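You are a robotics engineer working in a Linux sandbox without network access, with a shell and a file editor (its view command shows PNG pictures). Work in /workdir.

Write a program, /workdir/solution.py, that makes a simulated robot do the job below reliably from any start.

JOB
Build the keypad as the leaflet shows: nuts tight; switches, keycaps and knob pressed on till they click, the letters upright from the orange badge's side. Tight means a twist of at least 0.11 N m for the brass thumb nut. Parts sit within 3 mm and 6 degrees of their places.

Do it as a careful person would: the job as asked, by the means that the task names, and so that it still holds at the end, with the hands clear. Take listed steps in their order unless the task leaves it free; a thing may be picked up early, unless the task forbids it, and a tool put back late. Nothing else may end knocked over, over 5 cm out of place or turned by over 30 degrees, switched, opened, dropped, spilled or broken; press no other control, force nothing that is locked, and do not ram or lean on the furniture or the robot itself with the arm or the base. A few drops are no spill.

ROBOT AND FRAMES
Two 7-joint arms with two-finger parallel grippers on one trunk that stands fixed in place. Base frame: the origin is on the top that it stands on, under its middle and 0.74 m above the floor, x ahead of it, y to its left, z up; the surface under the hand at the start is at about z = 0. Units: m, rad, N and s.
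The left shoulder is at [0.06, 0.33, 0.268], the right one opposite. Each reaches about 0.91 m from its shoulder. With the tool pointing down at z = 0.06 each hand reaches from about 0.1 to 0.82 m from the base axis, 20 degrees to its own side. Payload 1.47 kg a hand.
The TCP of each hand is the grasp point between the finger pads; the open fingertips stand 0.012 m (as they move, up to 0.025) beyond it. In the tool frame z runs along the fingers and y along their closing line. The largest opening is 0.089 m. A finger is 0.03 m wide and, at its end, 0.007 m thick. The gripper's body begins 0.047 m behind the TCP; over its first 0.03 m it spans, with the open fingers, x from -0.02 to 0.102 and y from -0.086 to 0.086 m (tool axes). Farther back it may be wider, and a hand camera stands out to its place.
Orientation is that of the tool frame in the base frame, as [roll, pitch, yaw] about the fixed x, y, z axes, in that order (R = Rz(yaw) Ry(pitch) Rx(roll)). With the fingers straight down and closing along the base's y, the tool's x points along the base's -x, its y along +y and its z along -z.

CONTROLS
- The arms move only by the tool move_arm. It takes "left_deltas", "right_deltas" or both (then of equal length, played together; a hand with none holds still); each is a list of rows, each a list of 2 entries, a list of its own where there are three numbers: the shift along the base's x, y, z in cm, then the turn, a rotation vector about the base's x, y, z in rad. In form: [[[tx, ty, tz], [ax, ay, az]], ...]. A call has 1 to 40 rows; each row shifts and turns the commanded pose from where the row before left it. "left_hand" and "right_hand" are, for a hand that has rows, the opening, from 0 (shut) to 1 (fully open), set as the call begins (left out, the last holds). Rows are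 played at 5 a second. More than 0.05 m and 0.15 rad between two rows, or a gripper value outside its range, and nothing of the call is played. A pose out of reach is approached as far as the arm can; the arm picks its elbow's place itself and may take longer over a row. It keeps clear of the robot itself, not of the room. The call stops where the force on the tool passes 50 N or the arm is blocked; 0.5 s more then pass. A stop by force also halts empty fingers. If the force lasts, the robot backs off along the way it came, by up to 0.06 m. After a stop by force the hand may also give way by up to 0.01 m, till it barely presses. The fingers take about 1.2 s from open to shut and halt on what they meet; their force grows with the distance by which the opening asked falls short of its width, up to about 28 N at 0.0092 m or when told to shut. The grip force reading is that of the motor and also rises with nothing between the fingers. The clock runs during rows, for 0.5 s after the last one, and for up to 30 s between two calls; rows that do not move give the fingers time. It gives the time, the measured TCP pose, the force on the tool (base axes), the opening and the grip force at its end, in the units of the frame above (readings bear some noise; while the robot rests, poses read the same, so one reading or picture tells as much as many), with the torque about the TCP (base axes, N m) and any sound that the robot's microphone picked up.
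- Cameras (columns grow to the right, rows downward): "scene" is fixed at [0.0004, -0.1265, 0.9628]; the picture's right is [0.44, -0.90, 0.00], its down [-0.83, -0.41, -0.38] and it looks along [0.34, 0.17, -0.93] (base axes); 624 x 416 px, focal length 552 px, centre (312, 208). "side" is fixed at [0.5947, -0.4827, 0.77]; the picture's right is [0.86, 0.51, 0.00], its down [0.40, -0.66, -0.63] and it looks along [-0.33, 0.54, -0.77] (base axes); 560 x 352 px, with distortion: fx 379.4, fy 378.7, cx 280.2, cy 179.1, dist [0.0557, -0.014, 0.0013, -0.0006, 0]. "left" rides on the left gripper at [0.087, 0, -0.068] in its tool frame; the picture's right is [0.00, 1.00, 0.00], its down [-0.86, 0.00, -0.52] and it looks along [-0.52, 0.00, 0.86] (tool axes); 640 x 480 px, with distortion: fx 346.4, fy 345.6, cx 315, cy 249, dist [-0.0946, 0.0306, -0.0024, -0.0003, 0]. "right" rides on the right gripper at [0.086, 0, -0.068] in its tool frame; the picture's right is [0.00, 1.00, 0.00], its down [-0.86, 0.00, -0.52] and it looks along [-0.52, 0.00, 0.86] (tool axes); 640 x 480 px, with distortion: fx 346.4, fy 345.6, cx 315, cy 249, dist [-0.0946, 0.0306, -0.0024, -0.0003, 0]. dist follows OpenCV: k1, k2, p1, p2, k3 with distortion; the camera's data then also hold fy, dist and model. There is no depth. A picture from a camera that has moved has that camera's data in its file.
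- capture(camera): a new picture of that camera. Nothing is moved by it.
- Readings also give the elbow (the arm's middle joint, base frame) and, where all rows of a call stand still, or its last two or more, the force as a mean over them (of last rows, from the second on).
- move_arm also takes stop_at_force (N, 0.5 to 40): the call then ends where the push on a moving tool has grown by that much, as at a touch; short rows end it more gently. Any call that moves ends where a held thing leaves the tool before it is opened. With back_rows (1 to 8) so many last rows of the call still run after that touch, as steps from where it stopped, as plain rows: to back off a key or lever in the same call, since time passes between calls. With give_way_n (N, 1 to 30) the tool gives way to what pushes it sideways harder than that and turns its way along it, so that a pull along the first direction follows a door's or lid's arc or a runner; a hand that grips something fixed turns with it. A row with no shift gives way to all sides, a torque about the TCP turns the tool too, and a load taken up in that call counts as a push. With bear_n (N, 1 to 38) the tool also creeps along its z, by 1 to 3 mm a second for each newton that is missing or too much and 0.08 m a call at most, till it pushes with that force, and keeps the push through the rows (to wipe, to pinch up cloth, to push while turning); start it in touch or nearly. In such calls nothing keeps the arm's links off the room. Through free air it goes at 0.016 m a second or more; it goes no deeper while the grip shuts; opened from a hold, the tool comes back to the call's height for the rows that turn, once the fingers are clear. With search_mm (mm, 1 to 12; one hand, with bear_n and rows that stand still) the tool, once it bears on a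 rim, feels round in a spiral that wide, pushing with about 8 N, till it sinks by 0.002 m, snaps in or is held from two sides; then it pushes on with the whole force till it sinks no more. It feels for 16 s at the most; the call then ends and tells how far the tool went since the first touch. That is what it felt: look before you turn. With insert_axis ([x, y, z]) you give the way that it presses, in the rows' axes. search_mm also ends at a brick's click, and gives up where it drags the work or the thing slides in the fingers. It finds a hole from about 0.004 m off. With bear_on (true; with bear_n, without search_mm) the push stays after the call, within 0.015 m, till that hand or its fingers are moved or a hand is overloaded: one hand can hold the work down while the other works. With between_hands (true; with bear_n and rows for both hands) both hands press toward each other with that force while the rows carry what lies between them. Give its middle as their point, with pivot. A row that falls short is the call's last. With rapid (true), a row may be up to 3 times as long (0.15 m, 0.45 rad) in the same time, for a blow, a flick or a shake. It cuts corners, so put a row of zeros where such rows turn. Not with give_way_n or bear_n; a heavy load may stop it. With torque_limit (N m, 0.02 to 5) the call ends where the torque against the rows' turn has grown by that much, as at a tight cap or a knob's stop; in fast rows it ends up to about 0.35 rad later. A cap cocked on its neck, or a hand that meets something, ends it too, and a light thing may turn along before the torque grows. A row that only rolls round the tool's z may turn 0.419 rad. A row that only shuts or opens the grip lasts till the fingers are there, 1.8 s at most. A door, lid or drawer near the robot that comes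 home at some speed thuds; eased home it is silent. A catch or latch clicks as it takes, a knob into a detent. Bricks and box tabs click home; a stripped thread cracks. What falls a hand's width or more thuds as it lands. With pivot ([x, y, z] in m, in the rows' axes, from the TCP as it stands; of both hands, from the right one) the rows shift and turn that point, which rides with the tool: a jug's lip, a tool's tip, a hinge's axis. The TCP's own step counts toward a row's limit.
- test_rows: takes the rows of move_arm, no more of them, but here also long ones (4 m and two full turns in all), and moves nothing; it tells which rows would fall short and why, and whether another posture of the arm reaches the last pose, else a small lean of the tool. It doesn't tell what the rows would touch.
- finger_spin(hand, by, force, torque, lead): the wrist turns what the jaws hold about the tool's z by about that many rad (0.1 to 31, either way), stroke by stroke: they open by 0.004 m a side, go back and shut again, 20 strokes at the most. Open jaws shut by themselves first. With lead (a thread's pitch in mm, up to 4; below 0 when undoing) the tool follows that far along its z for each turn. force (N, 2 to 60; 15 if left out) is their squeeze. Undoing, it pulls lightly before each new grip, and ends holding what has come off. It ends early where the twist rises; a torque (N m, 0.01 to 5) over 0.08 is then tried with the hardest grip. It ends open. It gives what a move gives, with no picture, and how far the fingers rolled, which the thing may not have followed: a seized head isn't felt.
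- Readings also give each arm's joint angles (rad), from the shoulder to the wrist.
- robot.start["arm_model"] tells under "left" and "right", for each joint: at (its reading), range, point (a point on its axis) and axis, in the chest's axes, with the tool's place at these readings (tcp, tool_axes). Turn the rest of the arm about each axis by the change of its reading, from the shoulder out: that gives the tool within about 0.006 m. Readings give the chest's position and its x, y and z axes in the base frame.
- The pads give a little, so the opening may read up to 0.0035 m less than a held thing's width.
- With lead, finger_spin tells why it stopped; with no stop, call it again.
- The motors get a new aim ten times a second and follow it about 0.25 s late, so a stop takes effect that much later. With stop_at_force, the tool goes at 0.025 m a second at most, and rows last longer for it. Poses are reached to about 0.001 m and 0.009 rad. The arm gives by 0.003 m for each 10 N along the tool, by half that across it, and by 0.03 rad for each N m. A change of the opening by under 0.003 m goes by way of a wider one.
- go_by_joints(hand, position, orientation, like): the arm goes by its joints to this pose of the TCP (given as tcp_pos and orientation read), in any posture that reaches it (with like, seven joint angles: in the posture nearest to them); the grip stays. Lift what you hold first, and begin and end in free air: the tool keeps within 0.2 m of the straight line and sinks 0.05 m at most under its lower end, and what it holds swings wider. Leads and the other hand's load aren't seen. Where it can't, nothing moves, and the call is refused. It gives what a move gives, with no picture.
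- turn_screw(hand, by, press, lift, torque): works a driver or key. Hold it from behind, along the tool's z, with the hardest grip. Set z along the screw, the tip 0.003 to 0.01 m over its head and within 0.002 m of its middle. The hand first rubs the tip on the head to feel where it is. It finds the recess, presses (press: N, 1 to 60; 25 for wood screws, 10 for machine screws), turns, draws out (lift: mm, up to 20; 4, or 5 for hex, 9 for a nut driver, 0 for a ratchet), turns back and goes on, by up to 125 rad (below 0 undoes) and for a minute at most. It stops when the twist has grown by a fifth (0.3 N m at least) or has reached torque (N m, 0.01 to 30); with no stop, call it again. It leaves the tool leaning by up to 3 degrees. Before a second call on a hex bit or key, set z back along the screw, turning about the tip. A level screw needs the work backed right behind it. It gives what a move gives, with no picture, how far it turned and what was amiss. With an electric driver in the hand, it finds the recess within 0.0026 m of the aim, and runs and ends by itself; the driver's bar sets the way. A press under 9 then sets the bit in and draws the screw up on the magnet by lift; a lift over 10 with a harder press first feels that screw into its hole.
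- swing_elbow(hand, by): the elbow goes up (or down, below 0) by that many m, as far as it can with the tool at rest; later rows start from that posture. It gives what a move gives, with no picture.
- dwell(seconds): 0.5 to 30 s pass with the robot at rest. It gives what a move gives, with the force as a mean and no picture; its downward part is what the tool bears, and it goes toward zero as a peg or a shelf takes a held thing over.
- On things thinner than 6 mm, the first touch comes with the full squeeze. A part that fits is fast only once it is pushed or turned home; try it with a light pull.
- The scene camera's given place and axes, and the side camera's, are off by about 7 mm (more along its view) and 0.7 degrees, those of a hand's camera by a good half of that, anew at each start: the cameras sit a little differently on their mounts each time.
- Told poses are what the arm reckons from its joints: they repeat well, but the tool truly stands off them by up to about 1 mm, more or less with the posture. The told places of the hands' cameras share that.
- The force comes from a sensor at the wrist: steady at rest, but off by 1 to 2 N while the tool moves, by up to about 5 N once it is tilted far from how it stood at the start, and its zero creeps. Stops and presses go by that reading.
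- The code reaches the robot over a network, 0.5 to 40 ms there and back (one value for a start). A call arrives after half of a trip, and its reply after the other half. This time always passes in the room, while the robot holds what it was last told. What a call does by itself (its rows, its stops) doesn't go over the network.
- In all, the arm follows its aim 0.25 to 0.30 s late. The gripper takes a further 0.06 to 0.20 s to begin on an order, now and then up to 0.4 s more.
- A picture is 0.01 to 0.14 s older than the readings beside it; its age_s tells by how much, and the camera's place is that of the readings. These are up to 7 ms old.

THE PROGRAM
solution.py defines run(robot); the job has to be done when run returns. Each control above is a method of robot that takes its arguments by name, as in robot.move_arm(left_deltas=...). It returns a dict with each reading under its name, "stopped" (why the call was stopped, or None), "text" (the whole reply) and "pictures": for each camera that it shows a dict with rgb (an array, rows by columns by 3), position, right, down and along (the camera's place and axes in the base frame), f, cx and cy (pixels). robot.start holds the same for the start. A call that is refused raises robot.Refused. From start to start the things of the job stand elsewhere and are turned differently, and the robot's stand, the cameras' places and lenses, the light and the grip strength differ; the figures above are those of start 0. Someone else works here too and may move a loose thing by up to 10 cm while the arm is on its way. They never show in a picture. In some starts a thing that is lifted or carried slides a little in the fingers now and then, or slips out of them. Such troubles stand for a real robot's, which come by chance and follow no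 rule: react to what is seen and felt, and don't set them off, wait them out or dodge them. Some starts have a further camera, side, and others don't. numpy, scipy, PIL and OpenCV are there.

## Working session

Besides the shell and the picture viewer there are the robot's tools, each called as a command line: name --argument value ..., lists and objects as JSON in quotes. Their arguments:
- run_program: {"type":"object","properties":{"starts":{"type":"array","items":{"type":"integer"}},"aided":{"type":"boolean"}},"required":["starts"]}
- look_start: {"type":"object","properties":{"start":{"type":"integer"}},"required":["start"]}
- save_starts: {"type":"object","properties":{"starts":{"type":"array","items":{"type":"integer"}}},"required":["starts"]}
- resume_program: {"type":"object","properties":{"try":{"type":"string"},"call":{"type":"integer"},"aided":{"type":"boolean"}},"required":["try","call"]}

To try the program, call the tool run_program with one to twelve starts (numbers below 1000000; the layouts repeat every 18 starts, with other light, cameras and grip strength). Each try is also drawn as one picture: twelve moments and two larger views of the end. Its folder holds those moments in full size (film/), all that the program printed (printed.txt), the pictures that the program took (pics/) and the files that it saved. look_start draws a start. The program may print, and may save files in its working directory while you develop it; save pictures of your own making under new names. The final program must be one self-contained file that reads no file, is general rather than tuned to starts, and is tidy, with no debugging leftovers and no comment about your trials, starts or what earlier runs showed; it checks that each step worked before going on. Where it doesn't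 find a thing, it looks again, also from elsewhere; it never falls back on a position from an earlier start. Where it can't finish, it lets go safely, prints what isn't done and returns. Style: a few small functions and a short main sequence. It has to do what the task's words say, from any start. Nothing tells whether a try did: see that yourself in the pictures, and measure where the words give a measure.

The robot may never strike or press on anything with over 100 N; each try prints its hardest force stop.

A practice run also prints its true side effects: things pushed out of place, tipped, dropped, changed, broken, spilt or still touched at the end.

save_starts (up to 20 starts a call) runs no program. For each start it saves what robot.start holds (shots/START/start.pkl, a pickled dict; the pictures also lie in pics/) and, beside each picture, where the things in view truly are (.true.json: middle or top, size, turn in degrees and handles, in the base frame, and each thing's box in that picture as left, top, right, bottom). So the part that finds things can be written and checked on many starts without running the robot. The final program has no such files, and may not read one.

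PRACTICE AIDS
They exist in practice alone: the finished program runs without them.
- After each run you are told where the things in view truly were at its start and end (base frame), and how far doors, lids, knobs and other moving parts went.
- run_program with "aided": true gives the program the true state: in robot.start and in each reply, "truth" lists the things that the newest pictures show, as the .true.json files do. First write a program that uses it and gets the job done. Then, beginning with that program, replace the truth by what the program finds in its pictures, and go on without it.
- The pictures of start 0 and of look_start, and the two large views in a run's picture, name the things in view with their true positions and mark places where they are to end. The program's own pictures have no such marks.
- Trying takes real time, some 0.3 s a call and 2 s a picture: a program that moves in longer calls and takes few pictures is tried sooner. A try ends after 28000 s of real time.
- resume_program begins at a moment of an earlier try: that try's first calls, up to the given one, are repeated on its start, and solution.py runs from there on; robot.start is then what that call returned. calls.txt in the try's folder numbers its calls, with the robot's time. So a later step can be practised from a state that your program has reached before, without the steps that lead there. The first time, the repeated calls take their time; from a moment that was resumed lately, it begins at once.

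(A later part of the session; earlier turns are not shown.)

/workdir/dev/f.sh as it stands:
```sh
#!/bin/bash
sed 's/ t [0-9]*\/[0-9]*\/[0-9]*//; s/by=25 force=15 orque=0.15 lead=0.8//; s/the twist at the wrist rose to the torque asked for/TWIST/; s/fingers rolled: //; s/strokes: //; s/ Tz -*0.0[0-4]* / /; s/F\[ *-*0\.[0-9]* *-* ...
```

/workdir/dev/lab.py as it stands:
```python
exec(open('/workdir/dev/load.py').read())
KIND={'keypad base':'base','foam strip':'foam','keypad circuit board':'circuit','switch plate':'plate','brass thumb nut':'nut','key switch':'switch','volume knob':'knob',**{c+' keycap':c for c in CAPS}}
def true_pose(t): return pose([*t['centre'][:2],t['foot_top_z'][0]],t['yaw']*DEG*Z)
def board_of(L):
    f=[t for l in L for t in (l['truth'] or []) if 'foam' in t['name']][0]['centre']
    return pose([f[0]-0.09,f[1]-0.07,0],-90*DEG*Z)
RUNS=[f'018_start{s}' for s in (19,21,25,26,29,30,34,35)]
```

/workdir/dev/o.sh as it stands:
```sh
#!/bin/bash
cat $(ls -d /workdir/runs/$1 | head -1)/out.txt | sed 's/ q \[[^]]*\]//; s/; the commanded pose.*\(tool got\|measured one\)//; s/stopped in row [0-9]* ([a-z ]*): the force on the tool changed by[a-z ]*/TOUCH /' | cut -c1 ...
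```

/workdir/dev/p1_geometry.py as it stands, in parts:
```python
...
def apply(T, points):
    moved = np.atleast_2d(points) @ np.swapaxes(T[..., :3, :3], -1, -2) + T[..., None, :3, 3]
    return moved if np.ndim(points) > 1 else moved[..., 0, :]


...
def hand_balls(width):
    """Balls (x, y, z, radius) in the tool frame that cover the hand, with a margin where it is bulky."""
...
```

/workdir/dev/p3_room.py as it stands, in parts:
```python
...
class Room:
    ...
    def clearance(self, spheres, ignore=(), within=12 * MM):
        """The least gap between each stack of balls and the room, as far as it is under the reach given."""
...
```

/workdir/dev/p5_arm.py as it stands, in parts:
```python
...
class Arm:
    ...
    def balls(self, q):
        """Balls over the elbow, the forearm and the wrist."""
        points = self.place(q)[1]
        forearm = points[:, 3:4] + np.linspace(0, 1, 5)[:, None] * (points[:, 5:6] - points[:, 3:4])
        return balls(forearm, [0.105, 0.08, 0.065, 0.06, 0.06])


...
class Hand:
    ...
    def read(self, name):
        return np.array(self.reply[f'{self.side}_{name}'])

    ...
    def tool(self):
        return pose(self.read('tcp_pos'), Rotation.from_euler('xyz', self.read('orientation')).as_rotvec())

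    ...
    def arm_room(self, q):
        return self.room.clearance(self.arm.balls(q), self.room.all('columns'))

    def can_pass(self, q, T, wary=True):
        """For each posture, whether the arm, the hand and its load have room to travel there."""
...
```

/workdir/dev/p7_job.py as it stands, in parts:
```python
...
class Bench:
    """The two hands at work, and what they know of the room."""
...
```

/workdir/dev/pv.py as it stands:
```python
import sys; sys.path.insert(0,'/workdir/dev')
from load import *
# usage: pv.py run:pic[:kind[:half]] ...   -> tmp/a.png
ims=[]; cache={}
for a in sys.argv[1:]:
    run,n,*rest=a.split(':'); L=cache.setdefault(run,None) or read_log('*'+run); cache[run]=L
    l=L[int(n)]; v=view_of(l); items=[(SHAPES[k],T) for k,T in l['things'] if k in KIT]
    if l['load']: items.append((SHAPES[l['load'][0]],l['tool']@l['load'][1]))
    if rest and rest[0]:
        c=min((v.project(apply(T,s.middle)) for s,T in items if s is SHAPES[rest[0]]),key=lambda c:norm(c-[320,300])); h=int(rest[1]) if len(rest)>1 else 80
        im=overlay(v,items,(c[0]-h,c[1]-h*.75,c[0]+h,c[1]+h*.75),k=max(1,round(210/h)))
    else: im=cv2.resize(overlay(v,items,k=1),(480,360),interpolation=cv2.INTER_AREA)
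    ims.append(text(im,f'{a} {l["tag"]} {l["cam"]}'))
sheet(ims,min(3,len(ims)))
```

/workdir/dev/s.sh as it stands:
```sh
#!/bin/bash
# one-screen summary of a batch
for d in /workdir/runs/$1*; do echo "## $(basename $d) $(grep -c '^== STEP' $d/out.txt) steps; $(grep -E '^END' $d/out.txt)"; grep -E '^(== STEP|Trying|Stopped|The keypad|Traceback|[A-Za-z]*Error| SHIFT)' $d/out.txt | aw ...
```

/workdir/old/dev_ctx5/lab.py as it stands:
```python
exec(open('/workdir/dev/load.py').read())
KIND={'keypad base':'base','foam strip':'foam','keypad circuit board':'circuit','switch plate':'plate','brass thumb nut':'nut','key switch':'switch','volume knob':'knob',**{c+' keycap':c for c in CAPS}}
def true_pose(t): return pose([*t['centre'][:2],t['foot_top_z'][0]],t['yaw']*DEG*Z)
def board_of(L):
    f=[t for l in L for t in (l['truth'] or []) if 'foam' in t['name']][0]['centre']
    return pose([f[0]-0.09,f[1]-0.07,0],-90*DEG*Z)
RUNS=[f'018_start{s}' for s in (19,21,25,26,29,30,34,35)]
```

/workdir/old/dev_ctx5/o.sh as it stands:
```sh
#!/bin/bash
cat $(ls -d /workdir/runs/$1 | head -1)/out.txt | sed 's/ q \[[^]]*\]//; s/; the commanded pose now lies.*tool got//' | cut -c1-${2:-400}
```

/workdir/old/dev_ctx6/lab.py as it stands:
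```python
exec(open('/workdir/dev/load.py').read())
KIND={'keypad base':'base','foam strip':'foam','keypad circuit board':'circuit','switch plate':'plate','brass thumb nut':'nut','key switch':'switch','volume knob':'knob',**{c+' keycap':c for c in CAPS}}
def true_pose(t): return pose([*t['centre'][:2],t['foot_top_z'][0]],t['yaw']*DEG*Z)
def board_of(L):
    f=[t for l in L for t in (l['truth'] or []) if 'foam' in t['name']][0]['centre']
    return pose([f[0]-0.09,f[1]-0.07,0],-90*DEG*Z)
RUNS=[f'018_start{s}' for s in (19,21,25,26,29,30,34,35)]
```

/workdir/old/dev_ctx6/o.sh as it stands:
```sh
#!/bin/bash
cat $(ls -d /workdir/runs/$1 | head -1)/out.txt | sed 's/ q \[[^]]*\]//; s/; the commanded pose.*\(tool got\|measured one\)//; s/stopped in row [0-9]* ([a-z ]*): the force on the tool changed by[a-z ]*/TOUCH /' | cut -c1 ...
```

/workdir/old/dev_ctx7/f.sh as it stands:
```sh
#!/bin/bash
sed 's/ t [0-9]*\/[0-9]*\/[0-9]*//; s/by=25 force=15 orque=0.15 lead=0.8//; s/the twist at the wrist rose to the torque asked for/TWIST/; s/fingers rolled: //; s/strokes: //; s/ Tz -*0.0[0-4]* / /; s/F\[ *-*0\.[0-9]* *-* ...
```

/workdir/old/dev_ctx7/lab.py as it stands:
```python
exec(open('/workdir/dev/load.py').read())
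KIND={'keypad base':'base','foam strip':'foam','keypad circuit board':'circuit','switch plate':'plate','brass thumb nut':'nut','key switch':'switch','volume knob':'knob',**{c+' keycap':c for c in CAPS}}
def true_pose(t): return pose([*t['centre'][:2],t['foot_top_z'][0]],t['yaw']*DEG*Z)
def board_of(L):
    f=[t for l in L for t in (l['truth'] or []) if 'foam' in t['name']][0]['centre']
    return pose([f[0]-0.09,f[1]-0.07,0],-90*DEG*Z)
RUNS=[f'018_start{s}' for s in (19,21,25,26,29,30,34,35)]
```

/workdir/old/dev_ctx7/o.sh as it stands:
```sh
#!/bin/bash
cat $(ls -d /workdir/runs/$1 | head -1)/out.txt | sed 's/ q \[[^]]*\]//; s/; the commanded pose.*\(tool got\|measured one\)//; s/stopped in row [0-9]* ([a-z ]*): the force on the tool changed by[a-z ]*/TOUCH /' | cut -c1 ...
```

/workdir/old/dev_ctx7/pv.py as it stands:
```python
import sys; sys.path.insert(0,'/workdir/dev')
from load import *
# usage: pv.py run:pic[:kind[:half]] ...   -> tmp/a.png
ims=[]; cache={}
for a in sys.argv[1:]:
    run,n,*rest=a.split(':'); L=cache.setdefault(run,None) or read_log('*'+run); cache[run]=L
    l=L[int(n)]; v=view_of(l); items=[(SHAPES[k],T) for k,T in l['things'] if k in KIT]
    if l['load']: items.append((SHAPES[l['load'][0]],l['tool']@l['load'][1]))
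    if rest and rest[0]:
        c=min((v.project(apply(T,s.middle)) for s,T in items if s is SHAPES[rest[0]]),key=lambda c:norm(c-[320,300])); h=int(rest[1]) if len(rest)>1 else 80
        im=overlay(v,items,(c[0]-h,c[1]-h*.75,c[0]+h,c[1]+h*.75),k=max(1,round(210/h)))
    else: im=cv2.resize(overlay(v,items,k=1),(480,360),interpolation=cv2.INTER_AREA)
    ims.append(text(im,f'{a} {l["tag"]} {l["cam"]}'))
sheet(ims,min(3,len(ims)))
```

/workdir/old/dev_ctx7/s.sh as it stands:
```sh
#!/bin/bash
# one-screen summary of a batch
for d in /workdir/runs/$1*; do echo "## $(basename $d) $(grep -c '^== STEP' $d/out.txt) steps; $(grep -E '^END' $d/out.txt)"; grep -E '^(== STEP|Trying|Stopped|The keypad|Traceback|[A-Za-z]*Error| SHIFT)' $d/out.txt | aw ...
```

run_program --starts '[55,56,57,59,62,64,66,68,70,71]' --aided true

```text
start 55: the program ran to its end; ended at 200 s after 125 calls; force stops 0; side effects: none; picture: runs/025_start55/film.png
truly, at the start (base frame, m): keypad base middle [0.271, -0.022, 0.022], turned -159.0 degrees; foam strip middle [0.413, 0.12, 0.019], turned -90.0 degrees; keypad circuit board middle [0.413, -0.1, 0.027], turned -90.0 degrees; switch plate middle [0.335, 0.288, 0.02], turned 0.0 degrees; brass thumb nut middle [0.147, 0.194, 0.006], turned 110.0 degrees; brass thumb nut middle [0.235, 0.215, 0.014], turned 73.0 degrees; key switch middle [0.18, 0.274, 0.007], turned 159.0 degrees; key switch middle [0.135, 0.081, 0.008], turned -162.0 degrees; key switch middle [0.151, 0.352, 0.008], turned 106.0 degrees; key switch middle [0.255, -0.3, 0.008], turned 19.0 degrees; key switch middle [0.324, -0.159, 0.016], turned 18.0 degrees; red keycap middle [0.193, -0.157, 0.011], turned 125.0 degrees; green keycap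 middle [0.259, 0.077, 0.014], turned -16.0 degrees; yellow keycap middle [0.132, -0.19, 0.006], turned -134.0 degrees; blue keycap middle [0.256, -0.212, 0.014], turned -123.0 degrees; white keycap middle [0.294, -0.294, 0.006], turned 95.0 degrees
truly, at the end (base frame, m): keypad base middle [0.271, -0.022, 0.022], turned -159.0 degrees; foam strip middle [0.413, 0.12, 0.019], turned -90.0 degrees; keypad circuit board middle [0.413, -0.1, 0.027], turned -90.0 degrees; switch plate middle [0.335, 0.288, 0.02], turned 0.0 degrees; brass thumb nut middle [0.29, 0.131, 0.014], turned 106.0 degrees; brass thumb nut middle [0.235, 0.215, 0.014], turned 73.0 degrees; key switch middle [0.319, -0.074, 0.016], turned -179.0 degrees; key switch middle [0.135, 0.081, 0.008], turned -162.0 degrees; key switch middle [0.319, 0.07, 0.016], turned 121.0 degrees; key switch middle [0.255, -0.3, 0.008], turned 19.0 degrees; key switch middle [0.324, -0.159, 0.016], turned 18.0 degrees; red keycap middle [0.193, -0.157, 0.011], turned 124.0 degrees; green keycap middle [0.259, 0.077, 0.014], turned -16.0 degrees; yellow keycap middle [0.27, -0.1, 0.014], turned -150.0 degrees; blue keycap middle [0.256, -0.212, 0.014], turned -123.0 degrees; white keycap middle [0.294, -0.294, 0.006], turned 95.0 degrees

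start 56: the program ran to its end; ended at 181 s after 119 calls; force stops 0; side effects: none; picture: runs/025_start56/film.png
truly, at the start (base frame, m): keypad base middle [0.315, 0.05, 0.022], turned -90.0 degrees; foam strip middle [0.413, 0.12, 0.019], turned -90.0 degrees; keypad circuit board middle [0.347, -0.11, 0.018], turned 3.0 degrees; switch plate middle [0.335, 0.288, 0.02], turned 0.0 degrees; brass thumb nut middle [0.193, -0.087, 0.008], turned -83.0 degrees; brass thumb nut middle [0.166, 0.045, 0.006], turned -21.0 degrees; key switch middle [0.205, 0.358, 0.008], turned -32.0 degrees; key switch middle [0.451, 0.372, 0.008], turned 69.0 degrees; key switch middle [0.256, -0.197, 0.016], turned -149.0 degrees; key switch middle [0.166, -0.243, 0.008], turned 25.0 degrees; key switch middle [0.169, 0.22, 0.008], turned -117.0 degrees; red keycap middle [0.15, -0.102, 0.006], turned -124.0 degrees; green keycap middle [0.271, -0.158, 0.014], turned 122.0 degrees; yellow keycap middle [0.185, -0.009, 0.006], turned 106.0 degrees; blue keycap middle [0.122, 0.195, 0.006], turned 47.0 degrees; white keycap middle [0.206, 0.058, 0.014], turned 58.0 degrees
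truly, at the end (base frame, m): keypad base middle [0.315, 0.05, 0.022], turned -90.0 degrees; foam strip middle [0.413, 0.12, 0.019], turned -90.0 degrees; keypad circuit board middle [0.347, -0.11, 0.018], turned 3.0 degrees; switch plate middle [0.335, 0.288, 0.02], turned 0.0 degrees; brass thumb nut middle [0.193, -0.087, 0.008], turned -83.0 degrees; brass thumb nut middle [0.166, 0.045, 0.006], turned -21.0 degrees; key switch middle [0.251, -0.051, 0.016], turned -60.0 degrees; key switch middle [0.451, 0.372, 0.008], turned 69.0 degrees; key switch middle [0.256, -0.197, 0.016], turned -149.0 degrees; key switch middle [0.25, 0.0, 0.016], turned 90.0 degrees; key switch middle [0.252, 0.169, 0.016], turned -120.0 degrees; red keycap middle [0.15, -0.102, 0.006], turned -124.0 degrees; green keycap middle [0.271, -0.158, 0.014], turned 122.0 degrees; yellow keycap middle [0.185, -0.009, 0.006], turned 106.0 degrees; blue keycap middle [0.25, 0.089, 0.014], turned 0.0 degrees; white keycap middle [0.206, 0.058, 0.014], turned 58.0 degrees

start 57: the program ran to its end; ended at 186 s after 120 calls; force stops 0; side effects: none; picture: runs/025_start57/film.png
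truly, at the start (base frame, m): keypad base middle [0.295, -0.101, 0.022], turned 81.0 degrees; foam strip middle [0.413, -0.03, 0.019], turned -90.0 degrees; keypad circuit board middle [0.413, -0.25, 0.027], turned -90.0 degrees; switch plate middle [0.335, 0.138, 0.02], turned 0.0 degrees; brass thumb nut middle [0.118, -0.03, 0.006], turned 66.0 degrees; brass thumb nut middle [0.078, -0.022, 0.006], turned 117.0 degrees; key switch middle [0.139, 0.013, 0.008], turned -91.0 degrees; key switch middle [0.271, 0.074, 0.016], turned 33.0 degrees; key switch middle [0.474, 0.195, 0.008], turned -41.0 degrees; key switch middle [0.217, -0.306, 0.016], turned -161.0 degrees; key switch middle [0.21, 0.051, 0.016], turned -117.0 degrees; red keycap middle [0.368, -0.107, 0.014], turned -165.0 degrees; green keycap middle [0.208, -0.261, 0.014], turned 119.0 degrees; yellow keycap middle [0.215, -0.116, 0.014], turned 142.0 degrees; blue keycap middle [0.213, -0.183, 0.014], turned -7.0 degrees; white keycap middle [0.143, -0.201, 0.006], turned -12.0 degrees
truly, at the end (base frame, m): keypad base middle [0.295, -0.101, 0.022], turned 81.0 degrees; foam strip middle [0.413, -0.03, 0.019], turned -90.0 degrees; keypad circuit board middle [0.413, -0.25, 0.027], turned -90.0 degrees; switch plate middle [0.335, 0.138, 0.02], turned 0.0 degrees; brass thumb nut middle [0.118, -0.03, 0.006], turned 66.0 degrees; brass thumb nut middle [0.341, 0.039, 0.014], turned 119.0 degrees; key switch middle [0.139, 0.013, 0.008], turned -91.0 degrees; key switch middle [0.271, 0.074, 0.016], turned 33.0 degrees; key switch middle [0.474, 0.195, 0.008], turned -41.0 degrees; key switch middle [0.24, -0.049, 0.016], turned -120.0 degrees; key switch middle [0.21, 0.051, 0.016],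 turned -117.0 degrees; red keycap middle [0.368, -0.107, 0.014], turned -165.0 degrees; green keycap middle [0.3, 0.041, 0.014], turned 180.0 degrees; yellow keycap middle [0.215, -0.116, 0.014], turned 142.0 degrees; blue keycap middle [0.213, -0.183, 0.014], turned -7.0 degrees; white keycap middle [0.24, 0.0, 0.014], turned 0.0 degrees

start 59: the program ran to its end; ended at 21 s after 16 calls; force stops 0; side effects: none; picture: runs/025_start59/film.png
truly, at the start (base frame, m): keypad base middle [0.1, -0.155, 0.018], turned 113.0 degrees; foam strip middle [0.363, -0.03, 0.019], turned -90.0 degrees; keypad circuit board middle [0.291, -0.338, 0.018], turned 3.0 degrees; switch plate middle [0.285, 0.138, 0.02], turned 0.0 degrees; brass thumb nut middle [0.088, -0.024, 0.006], turned 95.0 degrees; brass thumb nut middle [0.262, -0.015, 0.014], turned -74.0 degrees; key switch middle [0.142, 0.052, 0.012], turned 137.0 degrees; key switch middle [0.281, 0.19, 0.008], turned 69.0 degrees; key switch middle [0.302, -0.194, 0.016], turned -106.0 degrees; key switch middle [0.102, 0.058, 0.008], turned 39.0 degrees; key switch middle [0.266, -0.052, 0.016], turned -59.0 degrees; red keycap middle [0.149, -0.451, 0.006], turned 23.0 degrees; green keycap middle [0.243, -0.09, 0.014], turned 43.0 degrees; yellow keycap middle [0.282, -0.371, 0.014], turned -19.0 degrees; blue keycap middle [0.221, 0.001, 0.014], turned 159.0 degrees; white keycap middle [0.269, -0.141, 0.014], turned -149.0 degrees
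truly, at the end (base frame, m): keypad base middle [0.1, -0.155, 0.018], turned 113.0 degrees; foam strip middle [0.363, -0.03, 0.019], turned -90.0 degrees; keypad circuit board middle [0.291, -0.338, 0.018], turned 3.0 degrees; switch plate middle [0.285, 0.138, 0.02], turned 0.0 degrees; brass thumb nut middle [0.088, -0.024, 0.006], turned 95.0 degrees; brass thumb nut middle [0.262, -0.015, 0.014], turned -74.0 degrees; key switch middle [0.142, 0.052, 0.012], turned 137.0 degrees; key switch middle [0.281, 0.19, 0.008], turned 69.0 degrees; key switch middle [0.302, -0.194, 0.016], turned -106.0 degrees; key switch middle [0.102, 0.058, 0.008], turned 39.0 degrees; key switch middle [0.266, -0.052, 0.016], turned -59.0 degrees; red keycap middle [0.149, -0.451, 0.006], turned 23.0 degrees; green keycap middle [0.243, -0.09, 0.014], turned 43.0 degrees; yellow keycap middle [0.282, -0.371, 0.014], turned -19.0 degrees; blue keycap middle [0.221, 0.001, 0.014], turned 159.0 degrees; white keycap middle [0.269, -0.141, 0.014], turned -149.0 degrees

start 62: the program ran to its end; ended at 241 s after 154 calls; force stops 0; side effects: none; picture: runs/025_start62/film.png
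truly, at the start (base frame, m): keypad base middle [0.265, 0.0, 0.022], turned -90.0 degrees; foam strip middle [0.363, 0.07, 0.019], turned -90.0 degrees; keypad circuit board middle [0.363, -0.15, 0.027], turned -90.0 degrees; switch plate middle [0.285, 0.238, 0.02], turned 0.0 degrees; brass thumb nut middle [0.319, -0.018, 0.014], turned -88.0 degrees; brass thumb nut middle [0.183, -0.069, 0.014], turned 7.0 degrees; key switch middle [0.139, -0.038, 0.009], turned 49.0 degrees; key switch middle [0.051, -0.161, 0.008], turned -47.0 degrees; key switch middle [0.106, 0.001, 0.008], turned -48.0 degrees; key switch middle [0.19, -0.134, 0.016], turned 132.0 degrees; key switch middle [0.135, 0.164, 0.007], turned 92.0 degrees; red keycap middle [0.202, 0.075, 0.014], turned 16.0 degrees; green keycap middle [0.161, -0.244, 0.014], turned -163.0 degrees; yellow keycap middle [0.074, -0.2, 0.006], turned 134.0 degrees; blue keycap middle [0.305, -0.141, 0.014], turned 30.0 degrees; white keycap middle [0.109, 0.052, 0.006], turned 126.0 degrees
truly, at the end (base frame, m): keypad base middle [0.265, 0.0, 0.022], turned -90.0 degrees; foam strip middle [0.363, 0.07, 0.019], turned -90.0 degrees; keypad circuit board middle [0.363, -0.15, 0.027], turned -90.0 degrees; switch plate middle [0.285, 0.238, 0.02], turned 0.0 degrees; brass thumb nut middle [0.319, -0.018, 0.014], turned -88.0 degrees; brass thumb nut middle [0.183, -0.069, 0.014], turned 7.0 degrees; key switch middle [0.28, 0.151, 0.016], turned 60.0 degrees; key switch middle [0.21, 0.13, 0.016], turned -60.0 degrees; key switch middle [0.066, -0.048, 0.008], turned -68.0 degrees; key switch middle [0.19, -0.134, 0.016], turned 132.0 degrees; key switch middle [0.135, 0.164, 0.007], turned 92.0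 degrees; red keycap middle [0.202, 0.075, 0.014], turned 16.0 degrees; green keycap middle [0.199, 0.0, 0.014], turned -91.0 degrees; yellow keycap middle [0.249, -0.15, 0.014], turned 119.0 degrees; blue keycap middle [0.305, -0.141, 0.014], turned 30.0 degrees; white keycap middle [0.109, 0.052, 0.006], turned 126.0 degrees

start 64: the program ran to its end; ended at 164 s after 110 calls; force stops 0; side effects: none; picture: runs/025_start64/film.png
truly, at the start (base frame, m): keypad base middle [0.271, -0.024, 0.021], turned 12.0 degrees; foam strip middle [0.413, -0.03, 0.019], turned -90.0 degrees; keypad circuit board middle [0.234, -0.373, 0.018], turned -145.0 degrees; switch plate middle [0.335, 0.138, 0.02], turned 0.0 degrees; brass thumb nut middle [0.176, 0.161, 0.006], turned -74.0 degrees; brass thumb nut middle [0.067, 0.081, 0.006], turned -78.0 degrees; key switch middle [0.36, 0.191, 0.009], turned 63.0 degrees; key switch middle [0.213, -0.218, 0.016], turned 174.0 degrees; key switch middle [0.409, 0.275, 0.008], turned 40.0 degrees; key switch middle [0.178, 0.086, 0.007], turned 172.0 degrees; key switch middle [0.09, -0.021, 0.008], turned -172.0 degrees; red keycap middle [0.217, -0.437, 0.006], turned 111.0 degrees; green keycap middle [0.463, -0.438, 0.006], turned 38.0 degrees; yellow keycap middle [0.336, -0.151, 0.014], turned -120.0 degrees; blue keycap middle [0.365, -0.277, 0.014], turned -175.0 degrees; white keycap middle [0.14, -0.01, 0.006], turned -158.0 degrees
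truly, at the end (base frame, m): keypad base middle [0.271, -0.024, 0.021], turned 12.0 degrees; foam strip middle [0.413, -0.03, 0.019], turned -90.0 degrees; keypad circuit board middle [0.27, -0.202, 0.018], turned -90.0 degrees; switch plate middle [0.335, 0.138, 0.02], turned 0.0 degrees; brass thumb nut middle [0.176, 0.161, 0.006], turned -74.0 degrees; brass thumb nut middle [0.34, -0.09, 0.014], turned -90.0 degrees; key switch middle [0.36, 0.191, 0.009], turned 63.0 degrees; key switch middle [0.213, -0.218, 0.016], turned 174.0 degrees; key switch middle [0.409, 0.275, 0.008], turned 40.0 degrees; key switch middle [0.178, 0.086, 0.007], turned 172.0 degrees; key switch middle [0.292, 0.06, 0.016], turned 180.0 degrees; red keycap middle [0.217, -0.437, 0.006], turned 111.0 degrees; green keycap middle [0.463, -0.438, 0.006], turned 38.0 degrees; yellow keycap middle [0.336, -0.151, 0.014], turned -120.0 degrees; blue keycap middle [0.365, -0.277, 0.014], turned -175.0 degrees; white keycap middle [0.14, -0.01, 0.006], turned -158.0 degrees

start 66: the program ran to its end; ended at 3 s after 1 calls; force stops 0; side effects: none; picture: runs/025_start66/film.png
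truly, at the start (base frame, m): keypad base middle [0.265, 0.0, 0.022], turned -90.0 degrees; foam strip middle [0.363, 0.07, 0.019], turned -90.0 degrees; keypad circuit board middle [0.317, -0.299, 0.015], turned -166.0 degrees; switch plate middle [0.285, 0.238, 0.02], turned 0.0 degrees; brass thumb nut middle [0.072, 0.009, 0.006], turned 180.0 degrees; brass thumb nut middle [0.387, -0.083, 0.014], turned -103.0 degrees; key switch middle [0.113, -0.029, 0.008], turned 142.0 degrees; key switch middle [0.203, 0.011, 0.016], turned -61.0 degrees; key switch middle [0.099, 0.214, 0.008], turned 0.0 degrees; key switch middle [0.126, -0.162, 0.007], turned -81.0 degrees; key switch middle [0.311, -0.193, 0.016], turned 37.0 degrees; red keycap middle [0.212, -0.191, 0.014], turned -7.0 degrees; green keycap middle [0.118, 0.054, 0.006], turned -70.0 degrees; yellow keycap middle [0.292, -0.136, 0.014], turned 128.0 degrees; blue keycap middle [0.071, -0.257, 0.006], turned -113.0 degrees; white keycap middle [0.119, 0.102, 0.006], turned -98.0 degrees
truly, at the end (base frame, m): keypad base middle [0.265, 0.0, 0.022], turned -90.0 degrees; foam strip middle [0.363, 0.07, 0.019], turned -90.0 degrees; keypad circuit board middle [0.317, -0.299, 0.015], turned -166.0 degrees; switch plate middle [0.285, 0.238, 0.02], turned 0.0 degrees; brass thumb nut middle [0.072, 0.009, 0.006], turned 180.0 degrees; brass thumb nut middle [0.387, -0.083, 0.014], turned -103.0 degrees; key switch middle [0.113, -0.029, 0.008], turned 142.0 degrees; key switch middle [0.203, 0.011, 0.016], turned -61.0 degrees; key switch middle [0.099, 0.214, 0.008], turned 0.0 degrees; key switch middle [0.126, -0.162, 0.007], turned -81.0 degrees; key switch middle [0.311, -0.193, 0.016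], turned 37.0 degrees; red keycap middle [0.212, -0.191, 0.014], turned -7.0 degrees; green keycap middle [0.118, 0.054, 0.006], turned -70.0 degrees; yellow keycap middle [0.292, -0.136, 0.014], turned 128.0 degrees; blue keycap middle [0.071, -0.257, 0.006], turned -113.0 degrees; white keycap middle [0.119, 0.102, 0.006], turned -98.0 degrees

start 68: the program ran to its end; ended at 182 s after 123 calls; force stops 0; side effects: none; picture: runs/025_start68/film.png
truly, at the start (base frame, m): keypad base middle [0.265, -0.132, 0.022], turned -91.0 degrees; foam strip middle [0.363, 0.07, 0.019], turned -90.0 degrees; keypad circuit board middle [0.363, -0.15, 0.027], turned -90.0 degrees; switch plate middle [0.285, 0.238, 0.02], turned 0.0 degrees; brass thumb nut middle [0.162, 0.26, 0.014], turned 170.0 degrees; brass thumb nut middle [0.054, 0.172, 0.006], turned 11.0 degrees; key switch middle [0.213, -0.057, 0.016], turned -180.0 degrees; key switch middle [0.256, 0.151, 0.016], turned 100.0 degrees; key switch middle [0.111, -0.042, 0.008], turned -101.0 degrees; key switch middle [0.117, 0.012, 0.008], turned -60.0 degrees; key switch middle [0.173, 0.195, 0.016], turned 17.0 degrees; red keycap middle [0.107, -0.102, 0.006], turned 30.0 degrees; green keycap middle [0.303, 0.086, 0.014], turned -84.0 degrees; yellow keycap middle [0.439, -0.288, 0.006], turned -139.0 degrees; blue keycap middle [0.179, -0.215, 0.014], turned -114.0 degrees; white keycap middle [0.267, -0.327, 0.006], turned 36.0 degrees
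truly, at the end (base frame, m): keypad base middle [0.265, -0.132, 0.022], turned -91.0 degrees; foam strip middle [0.363, 0.07, 0.019], turned -90.0 degrees; keypad circuit board middle [0.363, -0.15, 0.027], turned -90.0 degrees; switch plate middle [0.285, 0.238, 0.02], turned 0.0 degrees; brass thumb nut middle [0.29, 0.021, 0.014], turned 179.0 degrees; brass thumb nut middle [0.24, 0.081, 0.014], turned 0.0 degrees; key switch middle [0.213, -0.057, 0.016], turned -180.0 degrees; key switch middle [0.256, 0.151, 0.016], turned 100.0 degrees; key switch middle [0.111, -0.042, 0.008], turned -101.0 degrees; key switch middle [0.117, 0.012, 0.008], turned -60.0 degrees; key switch middle [0.173, 0.195, 0.016], turned 18.0 degrees; red keycap middle [0.107, -0.102, 0.006], turned 30.0 degrees; green keycap middle [0.303, 0.086, 0.014], turned -84.0 degrees; yellow keycap middle [0.439, -0.288, 0.006], turned -139.0 degrees; blue keycap middle [0.2, 0.13, 0.014], turned -120.0 degrees; white keycap middle [0.267, -0.327, 0.006], turned 36.0 degrees

start 70: the program ran to its end; ended at 19 s after 16 calls; force stops 0; side effects: none; picture: runs/025_start70/film.png
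truly, at the start (base frame, m): keypad base middle [0.315, -0.05, 0.022], turned -90.0 degrees; foam strip middle [0.413, 0.02, 0.019], turned -90.0 degrees; keypad circuit board middle [0.413, -0.2, 0.027], turned -90.0 degrees; switch plate middle [0.335, 0.188, 0.02], turned 0.0 degrees; brass thumb nut middle [0.115, -0.012, 0.006], turned 108.0 degrees; brass thumb nut middle [0.22, 0.283, 0.006], turned -96.0 degrees; key switch middle [0.258, -0.009, 0.016], turned 19.0 degrees; key switch middle [0.122, -0.155, 0.008], turned -94.0 degrees; key switch middle [0.352, -0.297, 0.016], turned 163.0 degrees; key switch middle [0.368, -0.043, 0.016], turned 30.0 degrees; key switch middle [0.178, -0.326, 0.007], turned -48.0 degrees; red keycap middle [0.14, -0.236, 0.006], turned 66.0 degrees; green keycap middle [0.201, -0.183, 0.014], turned -54.0 degrees; yellow keycap middle [0.431, -0.366, 0.006], turned 72.0 degrees; blue keycap middle [0.187, -0.085, 0.006], turned 44.0 degrees; white keycap middle [0.241, -0.224, 0.014], turned -141.0 degrees
truly, at the end (base frame, m): keypad base middle [0.315, -0.05, 0.022], turned -90.0 degrees; foam strip middle [0.413, 0.02, 0.019], turned -90.0 degrees; keypad circuit board middle [0.413, -0.2, 0.027], turned -90.0 degrees; switch plate middle [0.335, 0.188, 0.02], turned 0.0 degrees; brass thumb nut middle [0.115, -0.012, 0.006], turned 108.0 degrees; brass thumb nut middle [0.22, 0.283, 0.006], turned -96.0 degrees; key switch middle [0.258, -0.009, 0.016], turned 19.0 degrees; key switch middle [0.122, -0.155, 0.008], turned -94.0 degrees; key switch middle [0.352, -0.297, 0.016], turned 163.0 degrees; key switch middle [0.368, -0.043, 0.016], turned 30.0 degrees; key switch middle [0.178, -0.326, 0.007],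 turned -48.0 degrees; red keycap middle [0.14, -0.236, 0.006], turned 66.0 degrees; green keycap middle [0.201, -0.183, 0.014], turned -54.0 degrees; yellow keycap middle [0.431, -0.366, 0.006], turned 72.0 degrees; blue keycap middle [0.187, -0.085, 0.006], turned 44.0 degrees; white keycap middle [0.241, -0.224, 0.014], turned -141.0 degrees

start 71: the program ran to its end; ended at 118 s after 79 calls; force stops 0; side effects: none; picture: runs/025_start71/film.png
truly, at the start (base frame, m): keypad base middle [0.265, 0.0, 0.022], turned -90.0 degrees; foam strip middle [0.363, 0.07, 0.019], turned -90.0 degrees; keypad circuit board middle [0.344, -0.134, 0.026], turned -90.0 degrees; switch plate middle [0.285, 0.238, 0.02], turned 0.0 degrees; brass thumb nut middle [0.156, 0.357, 0.006], turned 138.0 degrees; brass thumb nut middle [0.122, -0.007, 0.006], turned 6.0 degrees; key switch middle [0.21, 0.157, 0.016], turned -94.0 degrees; key switch middle [0.212, -0.056, 0.016], turned -173.0 degrees; key switch middle [0.169, -0.26, 0.016], turned -18.0 degrees; key switch middle [0.102, -0.095, 0.008], turned 60.0 degrees; key switch middle [0.446, -0.236, 0.008], turned 67.0 degrees; red keycap middle [0.356, -0.356, 0.006], turned 57.0 degrees; green keycap middle [0.207, 0.042, 0.014], turned 49.0 degrees; yellow keycap middle [0.06, -0.117, 0.006], turned -41.0 degrees; blue keycap middle [0.144, 0.123, 0.012], turned -122.0 degrees; white keycap middle [0.391, -0.311, 0.006], turned -71.0 degrees
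truly, at the end (base frame, m): keypad base middle [0.265, 0.0, 0.022], turned -90.0 degrees; foam strip middle [0.363, 0.07, 0.019], turned -90.0 degrees; keypad circuit board middle [0.344, -0.134, 0.026], turned -90.0 degrees; switch plate middle [0.285, 0.238, 0.02], turned 0.0 degrees; brass thumb nut middle [0.291, 0.15, 0.014], turned 146.0 degrees; brass thumb nut middle [0.122, -0.007, 0.006], turned 6.0 degrees; key switch middle [0.21, 0.157, 0.016], turned -94.0 degrees; key switch middle [0.212, -0.056, 0.016], turned -173.0 degrees; key switch middle [0.28, -0.15, 0.016], turned -30.0 degrees; key switch middle [0.102, -0.095, 0.008], turned 60.0 degrees; key switch middle [0.446, -0.236, 0.008], turned 67.0 degrees; red keycap middle [0.356, -0.356, 0.006], turned 57.0 degrees; green keycap middle [0.207, 0.042, 0.014], turned 49.0 degrees; yellow keycap middle [0.06, -0.117, 0.006], turned -41.0 degrees; blue keycap middle [0.144, 0.123, 0.012], turned -122.0 degrees; white keycap middle [0.391, -0.311, 0.006], turned -71.0 degrees
```

```bash
cd /workdir && dev/s.sh 025 110; grep -c REFUSED runs/025_*/out.txt | tr '\n' ' '
```

```text
## 025_start55 4 steps; END calls 125 t 326 cpu 19 MB 229
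2x switch: shift switch|yellow: shift yellow|nut: shift nut|
## 025_start56 4 steps; END calls 119 t 294 cpu 17 MB 231
2x switch: shift switch|blue: shift blue|switch: shift switch|
## 025_start57 4 steps; END calls 120 t 329 cpu 19 MB 230
nut: shift nut|white: shift white|switch: shift switch|green: shift green|
## 025_start59 0 steps; END calls 16 t 32 cpu 2 MB 115
: Traceback (most recent call last):|
## 025_start62 4 steps; END calls 154 t 388 cpu 29 MB 234
yellow: shift yellow|green: shift green|switch: shift switch|switch: the switch no longer lies as it did.|switch: the switch is not where it was seen.|2x switch: shift switch|
## 025_start64 3 steps; END calls 110 t 282 cpu 17 MB 230
circuit: shift circuit|switch: shift switch|switch: the switch no longer lies as it did.|switch: shift switch|nut: shift nut|
## 025_start66 0 steps; END calls 1 t 4 cpu 1 MB 99
: Traceback (most recent call last):|
## 025_start68 4 steps; END calls 123 t 323 cpu 18 MB 229
nut: shift nut|knob: shift knob|nut: shift nut|blue: shift blue|
## 025_start70 0 steps; END calls 16 t 31 cpu 2 MB 115
: Traceback (most recent call last):|
## 025_start71 2 steps; END calls 79 t 218 cpu 15 MB 229
nut: shift nut|switch: shift switch|
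runs/025_start55/out.txt:0 runs/025_start56/out.txt:0 runs/025_start57/out.txt:0 runs/025_start59/out.txt:0 runs/025_start62/out.txt:0 runs/025_start64/out.txt:0 runs/025_start66/out.txt:0 runs/025_start68/out.txt:0 runs/025_start70/out.txt:0 runs/025_start71/out.txt:0 
```

```bash
cd /workdir && for s in 59 66 70; do grep -A12 Traceback runs/025_start$s/out.txt | grep -v '\^\^' | tail -7 | cut -c1-150; grep -v "^  File\|^    [a-z^]" runs/025_start$s/out.txt | tail -5 | cut -c1-170; done; for s in 62 64; do dev/o.sh 025_start$s | dev/f.sh 170 | grep -B9 "no longer"; done
```

```text
  File "solution.py", line 1526, in _run
    b = Bench(robot); b.stand_clear(); b.survey()
  File "solution.py", line 1193, in survey
    hand.go(hand_pose([x + shift[0], (y + shift[1]) * hand.sign, 0.27], yaw * hand.sign + turn), np.abs(turn) + self.noise(5))
  File "solution.py", line 953, in go
    raise Trouble(f'the {self.side} arm finds no way to where it is needed')
<run_path>.Trouble: the right arm finds no way to where it is needed
         ~~~~^^^^^^^^^^
                                       ~~~~~~~~^^
    ~~~~~~~^^^^^^^^^^^^^^^^^^^^^^^^^^^^^^^^^^^^^^^^^^^^^^^^^^^^^^^^^^^^^^^^^^^^^^^^^^^^^^^^^^^^^^^^^^^^^^^^^^^^^^^^^^^^^^^^^^^
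<run_path>.Trouble: the right arm finds no way to where it is needed
END calls 16 t 32 cpu 2 MB 115
  File "solution.py", line 1526, in _run
    b = Bench(robot); b.stand_clear(); b.survey()
  File "solution.py", line 1193, in survey
    hand.go(hand_pose([x + shift[0], (y + shift[1]) * hand.sign, 0.27], yaw * hand.sign + turn), np.abs(turn) + self.noise(5))
  File "solution.py", line 953, in go
    raise Trouble(f'the {self.side} arm finds no way to where it is needed')
<run_path>.Trouble: the left arm finds no way to where it is needed
         ~~~~^^^^^^^^^^
                                       ~~~~~~~~^^
    ~~~~~~~^^^^^^^^^^^^^^^^^^^^^^^^^^^^^^^^^^^^^^^^^^^^^^^^^^^^^^^^^^^^^^^^^^^^^^^^^^^^^^^^^^^^^^^^^^^^^^^^^^^^^^^^^^^^^^^^^^^
<run_path>.Trouble: the left arm finds no way to where it is needed
END calls 1 t 4 cpu 1 MB 99
  File "solution.py", line 1526, in _run
    b = Bench(robot); b.stand_clear(); b.survey()
  File "solution.py", line 1193, in survey
    hand.go(hand_pose([x + shift[0], (y + shift[1]) * hand.sign, 0.27], yaw * hand.sign + turn), np.abs(turn) + self.noise(5))
  File "solution.py", line 953, in go
    raise Trouble(f'the {self.side} arm finds no way to where it is needed')
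<run_path>.Trouble: the right arm finds no way to where it is needed
         ~~~~^^^^^^^^^^
                                       ~~~~~~~~^^
    ~~~~~~~^^^^^^^^^^^^^^^^^^^^^^^^^^^^^^^^^^^^^^^^^^^^^^^^^^^^^^^^^^^^^^^^^^^^^^^^^^^^^^^^^^^^^^^^^^^^^^^^^^^^^^^^^^^^^^^^^^^
<run_path>.Trouble: the right arm finds no way to where it is needed
END calls 16 t 31 cpu 2 MB 115
 #77 go r [118.9 23.4 57.1] y60 l0 w 88.8 
 #79 go r [197.6 -29.1 101.5] y-14 l-1 w 88.8 
 #80 go r [119.9 -21.5 56.3] y-60 l-0 w 88.8 
 inspect switch pic 21 share 0.88 col 0.79 [107. 2.9 1.9] yaw 42.0 tilt 0.1 ERR [1. 1.9 1.8] dy -0.0 tt 0
 SHIFT switch [107. 2.9 1.9] yaw 42.0 tilt 0.1
 #82 go r [ 300.6 -170. 200.2] y-136 l-0 w 88.8 
 #83 go r [114.8 10.1 78.3] y-138 l-25 F[ 1.2 -0.7 -0.5] Tz -0.09 w 88.8 
 GRASP switch right hold [13.3 -0. 26.5] w 14
 follow switch pic 22 share 0.14 moved [-2.7 0.2 0. ] [ 0. -0. -0.2] ERR [-34.2 39.3 0.8] dy -7.2 tt 12
Trying again: the switch no longer lies as it did.
 inspect switch pic 15 share 0.80 col 0.78 [ 90.1 -20.6 0.6] yaw 8.1 tilt 0.1 ERR [0.1 0.4 0.5] dy 0.1 tt 0
 inspect white pic 15 share 0.83 col 0.91 [140.6 -9.9 -0.2] yaw -157.4 tilt 0.0 ERR [ 0.6 0.1 -0.2] dy 0.6 tt 0
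 SHIFT switch [ 90.1 -20.6 0.6] yaw 8.1 tilt 0.1
 #58 go r [109. -18. 74.9] y8 l35 F[-1.1 -0.7 0.4] w 88.5 
 GRASP switch right hold [-14.5 -0. 25.9] w 14
 follow switch pic 16 share 0.77 moved [0.1 0.2 0. ] [ 0. -0. 0.3] ERR [0.2 0.5 0.5] dy 0.3 tt 0
 #60 mo r [104.5 -18.3 46.4] y8 l35 _hand=0.242 Tz -0.06 w 21.6 
 #61 mo r [ 93. -19.9 30.3] y8 l35 force=4 Tz -0.05 w 21.6 
 follow switch pic 17 share 0.03 moved [-0.1 0.3 0. ] [-0. 0. 0.2] ERR [0.1 0.8 0.5] dy 0.5 tt 0
Trying again: the switch no longer lies as it did.
```

```bash
cd /workdir && grep "^    #" runs/025_start66/out.txt runs/025_start59/out.txt runs/025_start70/out.txt | grep " go " | cut -c9-150; python3 dev/pv.py 025_start64:16 025_start64:17
```

```text
_start66/out.txt:    #1 go r [ 269.3 -400.   460.7] y-45 l-0  F[ 0.   0.  -0.8] Tz 0.0 w 88.7 q [-0.28, -0.72, -0.02, 1.96, -0.01, 1.9, -2.66]
_start59/out.txt:    #1 go l [269.5 400.5 460.5] y45 l0  F[ 0.2 -0.2 -0.1] Tz 0.01 w 88.9 q [-0.28, -0.72, -0.02, 1.96, -0.02, 1.9, -2.66] t 2
_start59/out.txt:    #2 go l [299.9  89.5 270.2] y0 l-0  F[ 0.3 -0.1 -0.1] Tz 0.0 w 88.9 q [0.78, -0.47, 0.0, 2.37, -0.0, 1.24, -2.35] t 4/5/1
_start59/out.txt:    #10 go l [300.6 299.3 269.9] y20 l0  F[0.  0.1 0.3] Tz 0.01 w 88.5 q [0.16, -0.84, -0.03, 2.6, -0.02, 1.39, -2.65] t 12/1
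_start59/out.txt:    #12 go l [280.5 359.7 270.1] y-180 l0  F[-0.2 -0.3  0. ] Tz 0.0 w 88.5 q [-0.13, -0.93, -0.0, 2.63, 0.0, 1.44, -0.14] t 1
_start59/out.txt:    #14 go l [230.8 100.4 269.9] y-180 l-0  F[-0.1  0.  -0.1] Tz 0.01 w 88.5 q [0.9, -0.67, 0.03, 2.5, 0.02, 1.31, 0.91] t 18
_start59/out.txt:    #16 go l [270.5 399.5 459.8] y-90 l-0  F[-0.2  0.   0.2] Tz 0.01 w 88.5 q [-0.33, -0.72, 0.01, 1.96, 0.0, 1.9, 1.25] t 21
_start70/out.txt:    #1 go l [269.9 400.1 459.6] y45 l-0  F[ 0.  -0.1  0.1] Tz 0.0 w 88.7 q [-0.28, -0.72, -0.02, 1.96, -0.02, 1.9, -2.65] t 2
_start70/out.txt:    #2 go l [300.1  89.4 270. ] y-0 l-0  F[0.  0.1 0.4] Tz 0.0 w 88.7 q [0.79, -0.47, 0.0, 2.36, -0.0, 1.25, -2.35] t 4/5/1  
_start70/out.txt:    #10 go l [299.5 300.  270.1] y20 l0  F[-0.1 -0.4  0. ] Tz 0.01 w 88.7 q [0.16, -0.85, -0.03, 2.6, -0.02, 1.4, -2.65] t 11
_start70/out.txt:    #12 go l [280.2 360.1 269.5] y-180 l0  F[-0.1 -0.1  0.3] Tz 0.0 w 88.7 q [-0.13, -0.93, -0.0, 2.64, -0.0, 1.44, -0.13] t 
_start70/out.txt:    #14 go l [229.6  99.8 270.4] y-180 l0  F[-0.3  0.   0.8] Tz 0.0 w 88.7 q [0.9, -0.67, 0.03, 2.5, 0.02, 1.31, 0.92] t 16/2
_start70/out.txt:    #16 go l [269.8 400.7 459.9] y-90 l-0  F[0.  0.2 0. ] Tz 0.0 w 88.7 q [-0.33, -0.72, 0.0, 1.96, 0.0, 1.9, 1.24] t 18/31/1
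```

save_starts --starts '[59,66,70]'

```text
shots/59: start.pkl, pics/000_scene.true.json, pics/000_right.true.json, pics/000_left.true.json, pics/000_side.true.json
shots/66: start.pkl, pics/000_scene.true.json, pics/000_right.true.json, pics/000_left.true.json, pics/000_side.true.json
shots/70: start.pkl, pics/000_scene.true.json, pics/000_right.true.json, pics/000_left.true.json, pics/000_side.true.json
```

View /workdir/tmp/a.png

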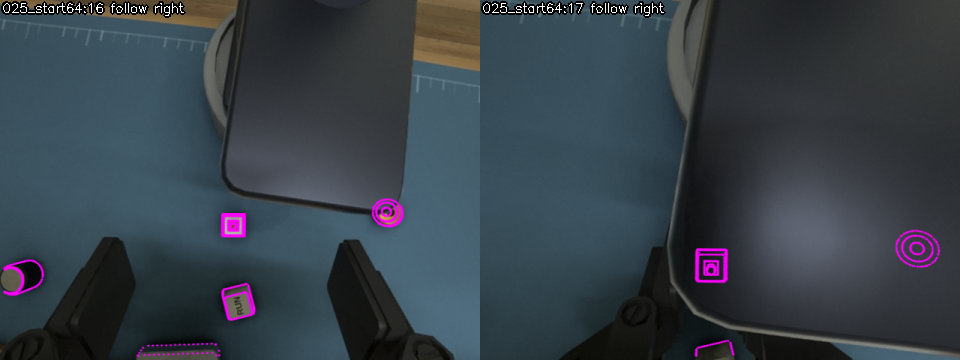

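```bash
cd /workdir && cat > tmp/x8.py <<'EOF'
exec(open('/workdir/dev/lab.py').read())
class R: pass
for s,k in ((59,1),(66,0),(70,1)):
    r=R(); r.start=pickle.load(open(f'/workdir/shots/{s}/start.pkl','rb')); b=Bench(r); h=b.hands[k]
    q=h.read('joint angles')[None]; T=h.tool[None]; own=hand_balls(0.089); P=apply(T,own[:,:3])
    print(s,q,T[0,:3,3],h.can_pass(q,T,False),h.arm_room(q),h.room.clearance(balls(P,np.maximum(own[:,3],.01))),P.max(1),h.arm.balls(q)[0])
EOF
python3 tmp/x8.py
```

```text
59 [[ 1.251 -0.831 -0.691  2.201 -0.49   1.634 -2.431]] [ 0.37  -0.278  0.338] [False] [-0.025] [0.012] [[ 0.41  -0.207  0.578]] [[ 0.032 -0.52   0.495  0.105]
 [ 0.102 -0.472  0.518  0.08 ]
 [ 0.172 -0.424  0.54   0.065]
 [ 0.242 -0.376  0.562  0.06 ]
 [ 0.312 -0.328  0.585  0.06 ]]
66 [[ 1.407 -0.778 -0.827  2.243 -0.546  1.497 -2.349]] [0.394 0.242 0.296] [False] [-0.019] [0.012] [[0.434 0.313 0.536]] [[0.069 0.514 0.502 0.105]
 [0.137 0.46  0.512 0.08 ]
 [0.205 0.405 0.522 0.065]
 [0.273 0.351 0.533 0.06 ]
 [0.341 0.296 0.543 0.06 ]]
70 [[ 1.26  -0.791 -0.756  2.304 -0.511  1.484 -2.419]] [ 0.382 -0.262  0.292] [False] [-0.019] [0.012] [[ 0.421 -0.191  0.532]] [[ 0.039 -0.514  0.501  0.105]
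 [ 0.11  -0.463  0.511  0.08 ]
 [ 0.181 -0.413  0.52   0.065]
 [ 0.253 -0.363  0.53   0.06 ]
 [ 0.324 -0.312  0.539  0.06 ]]
```

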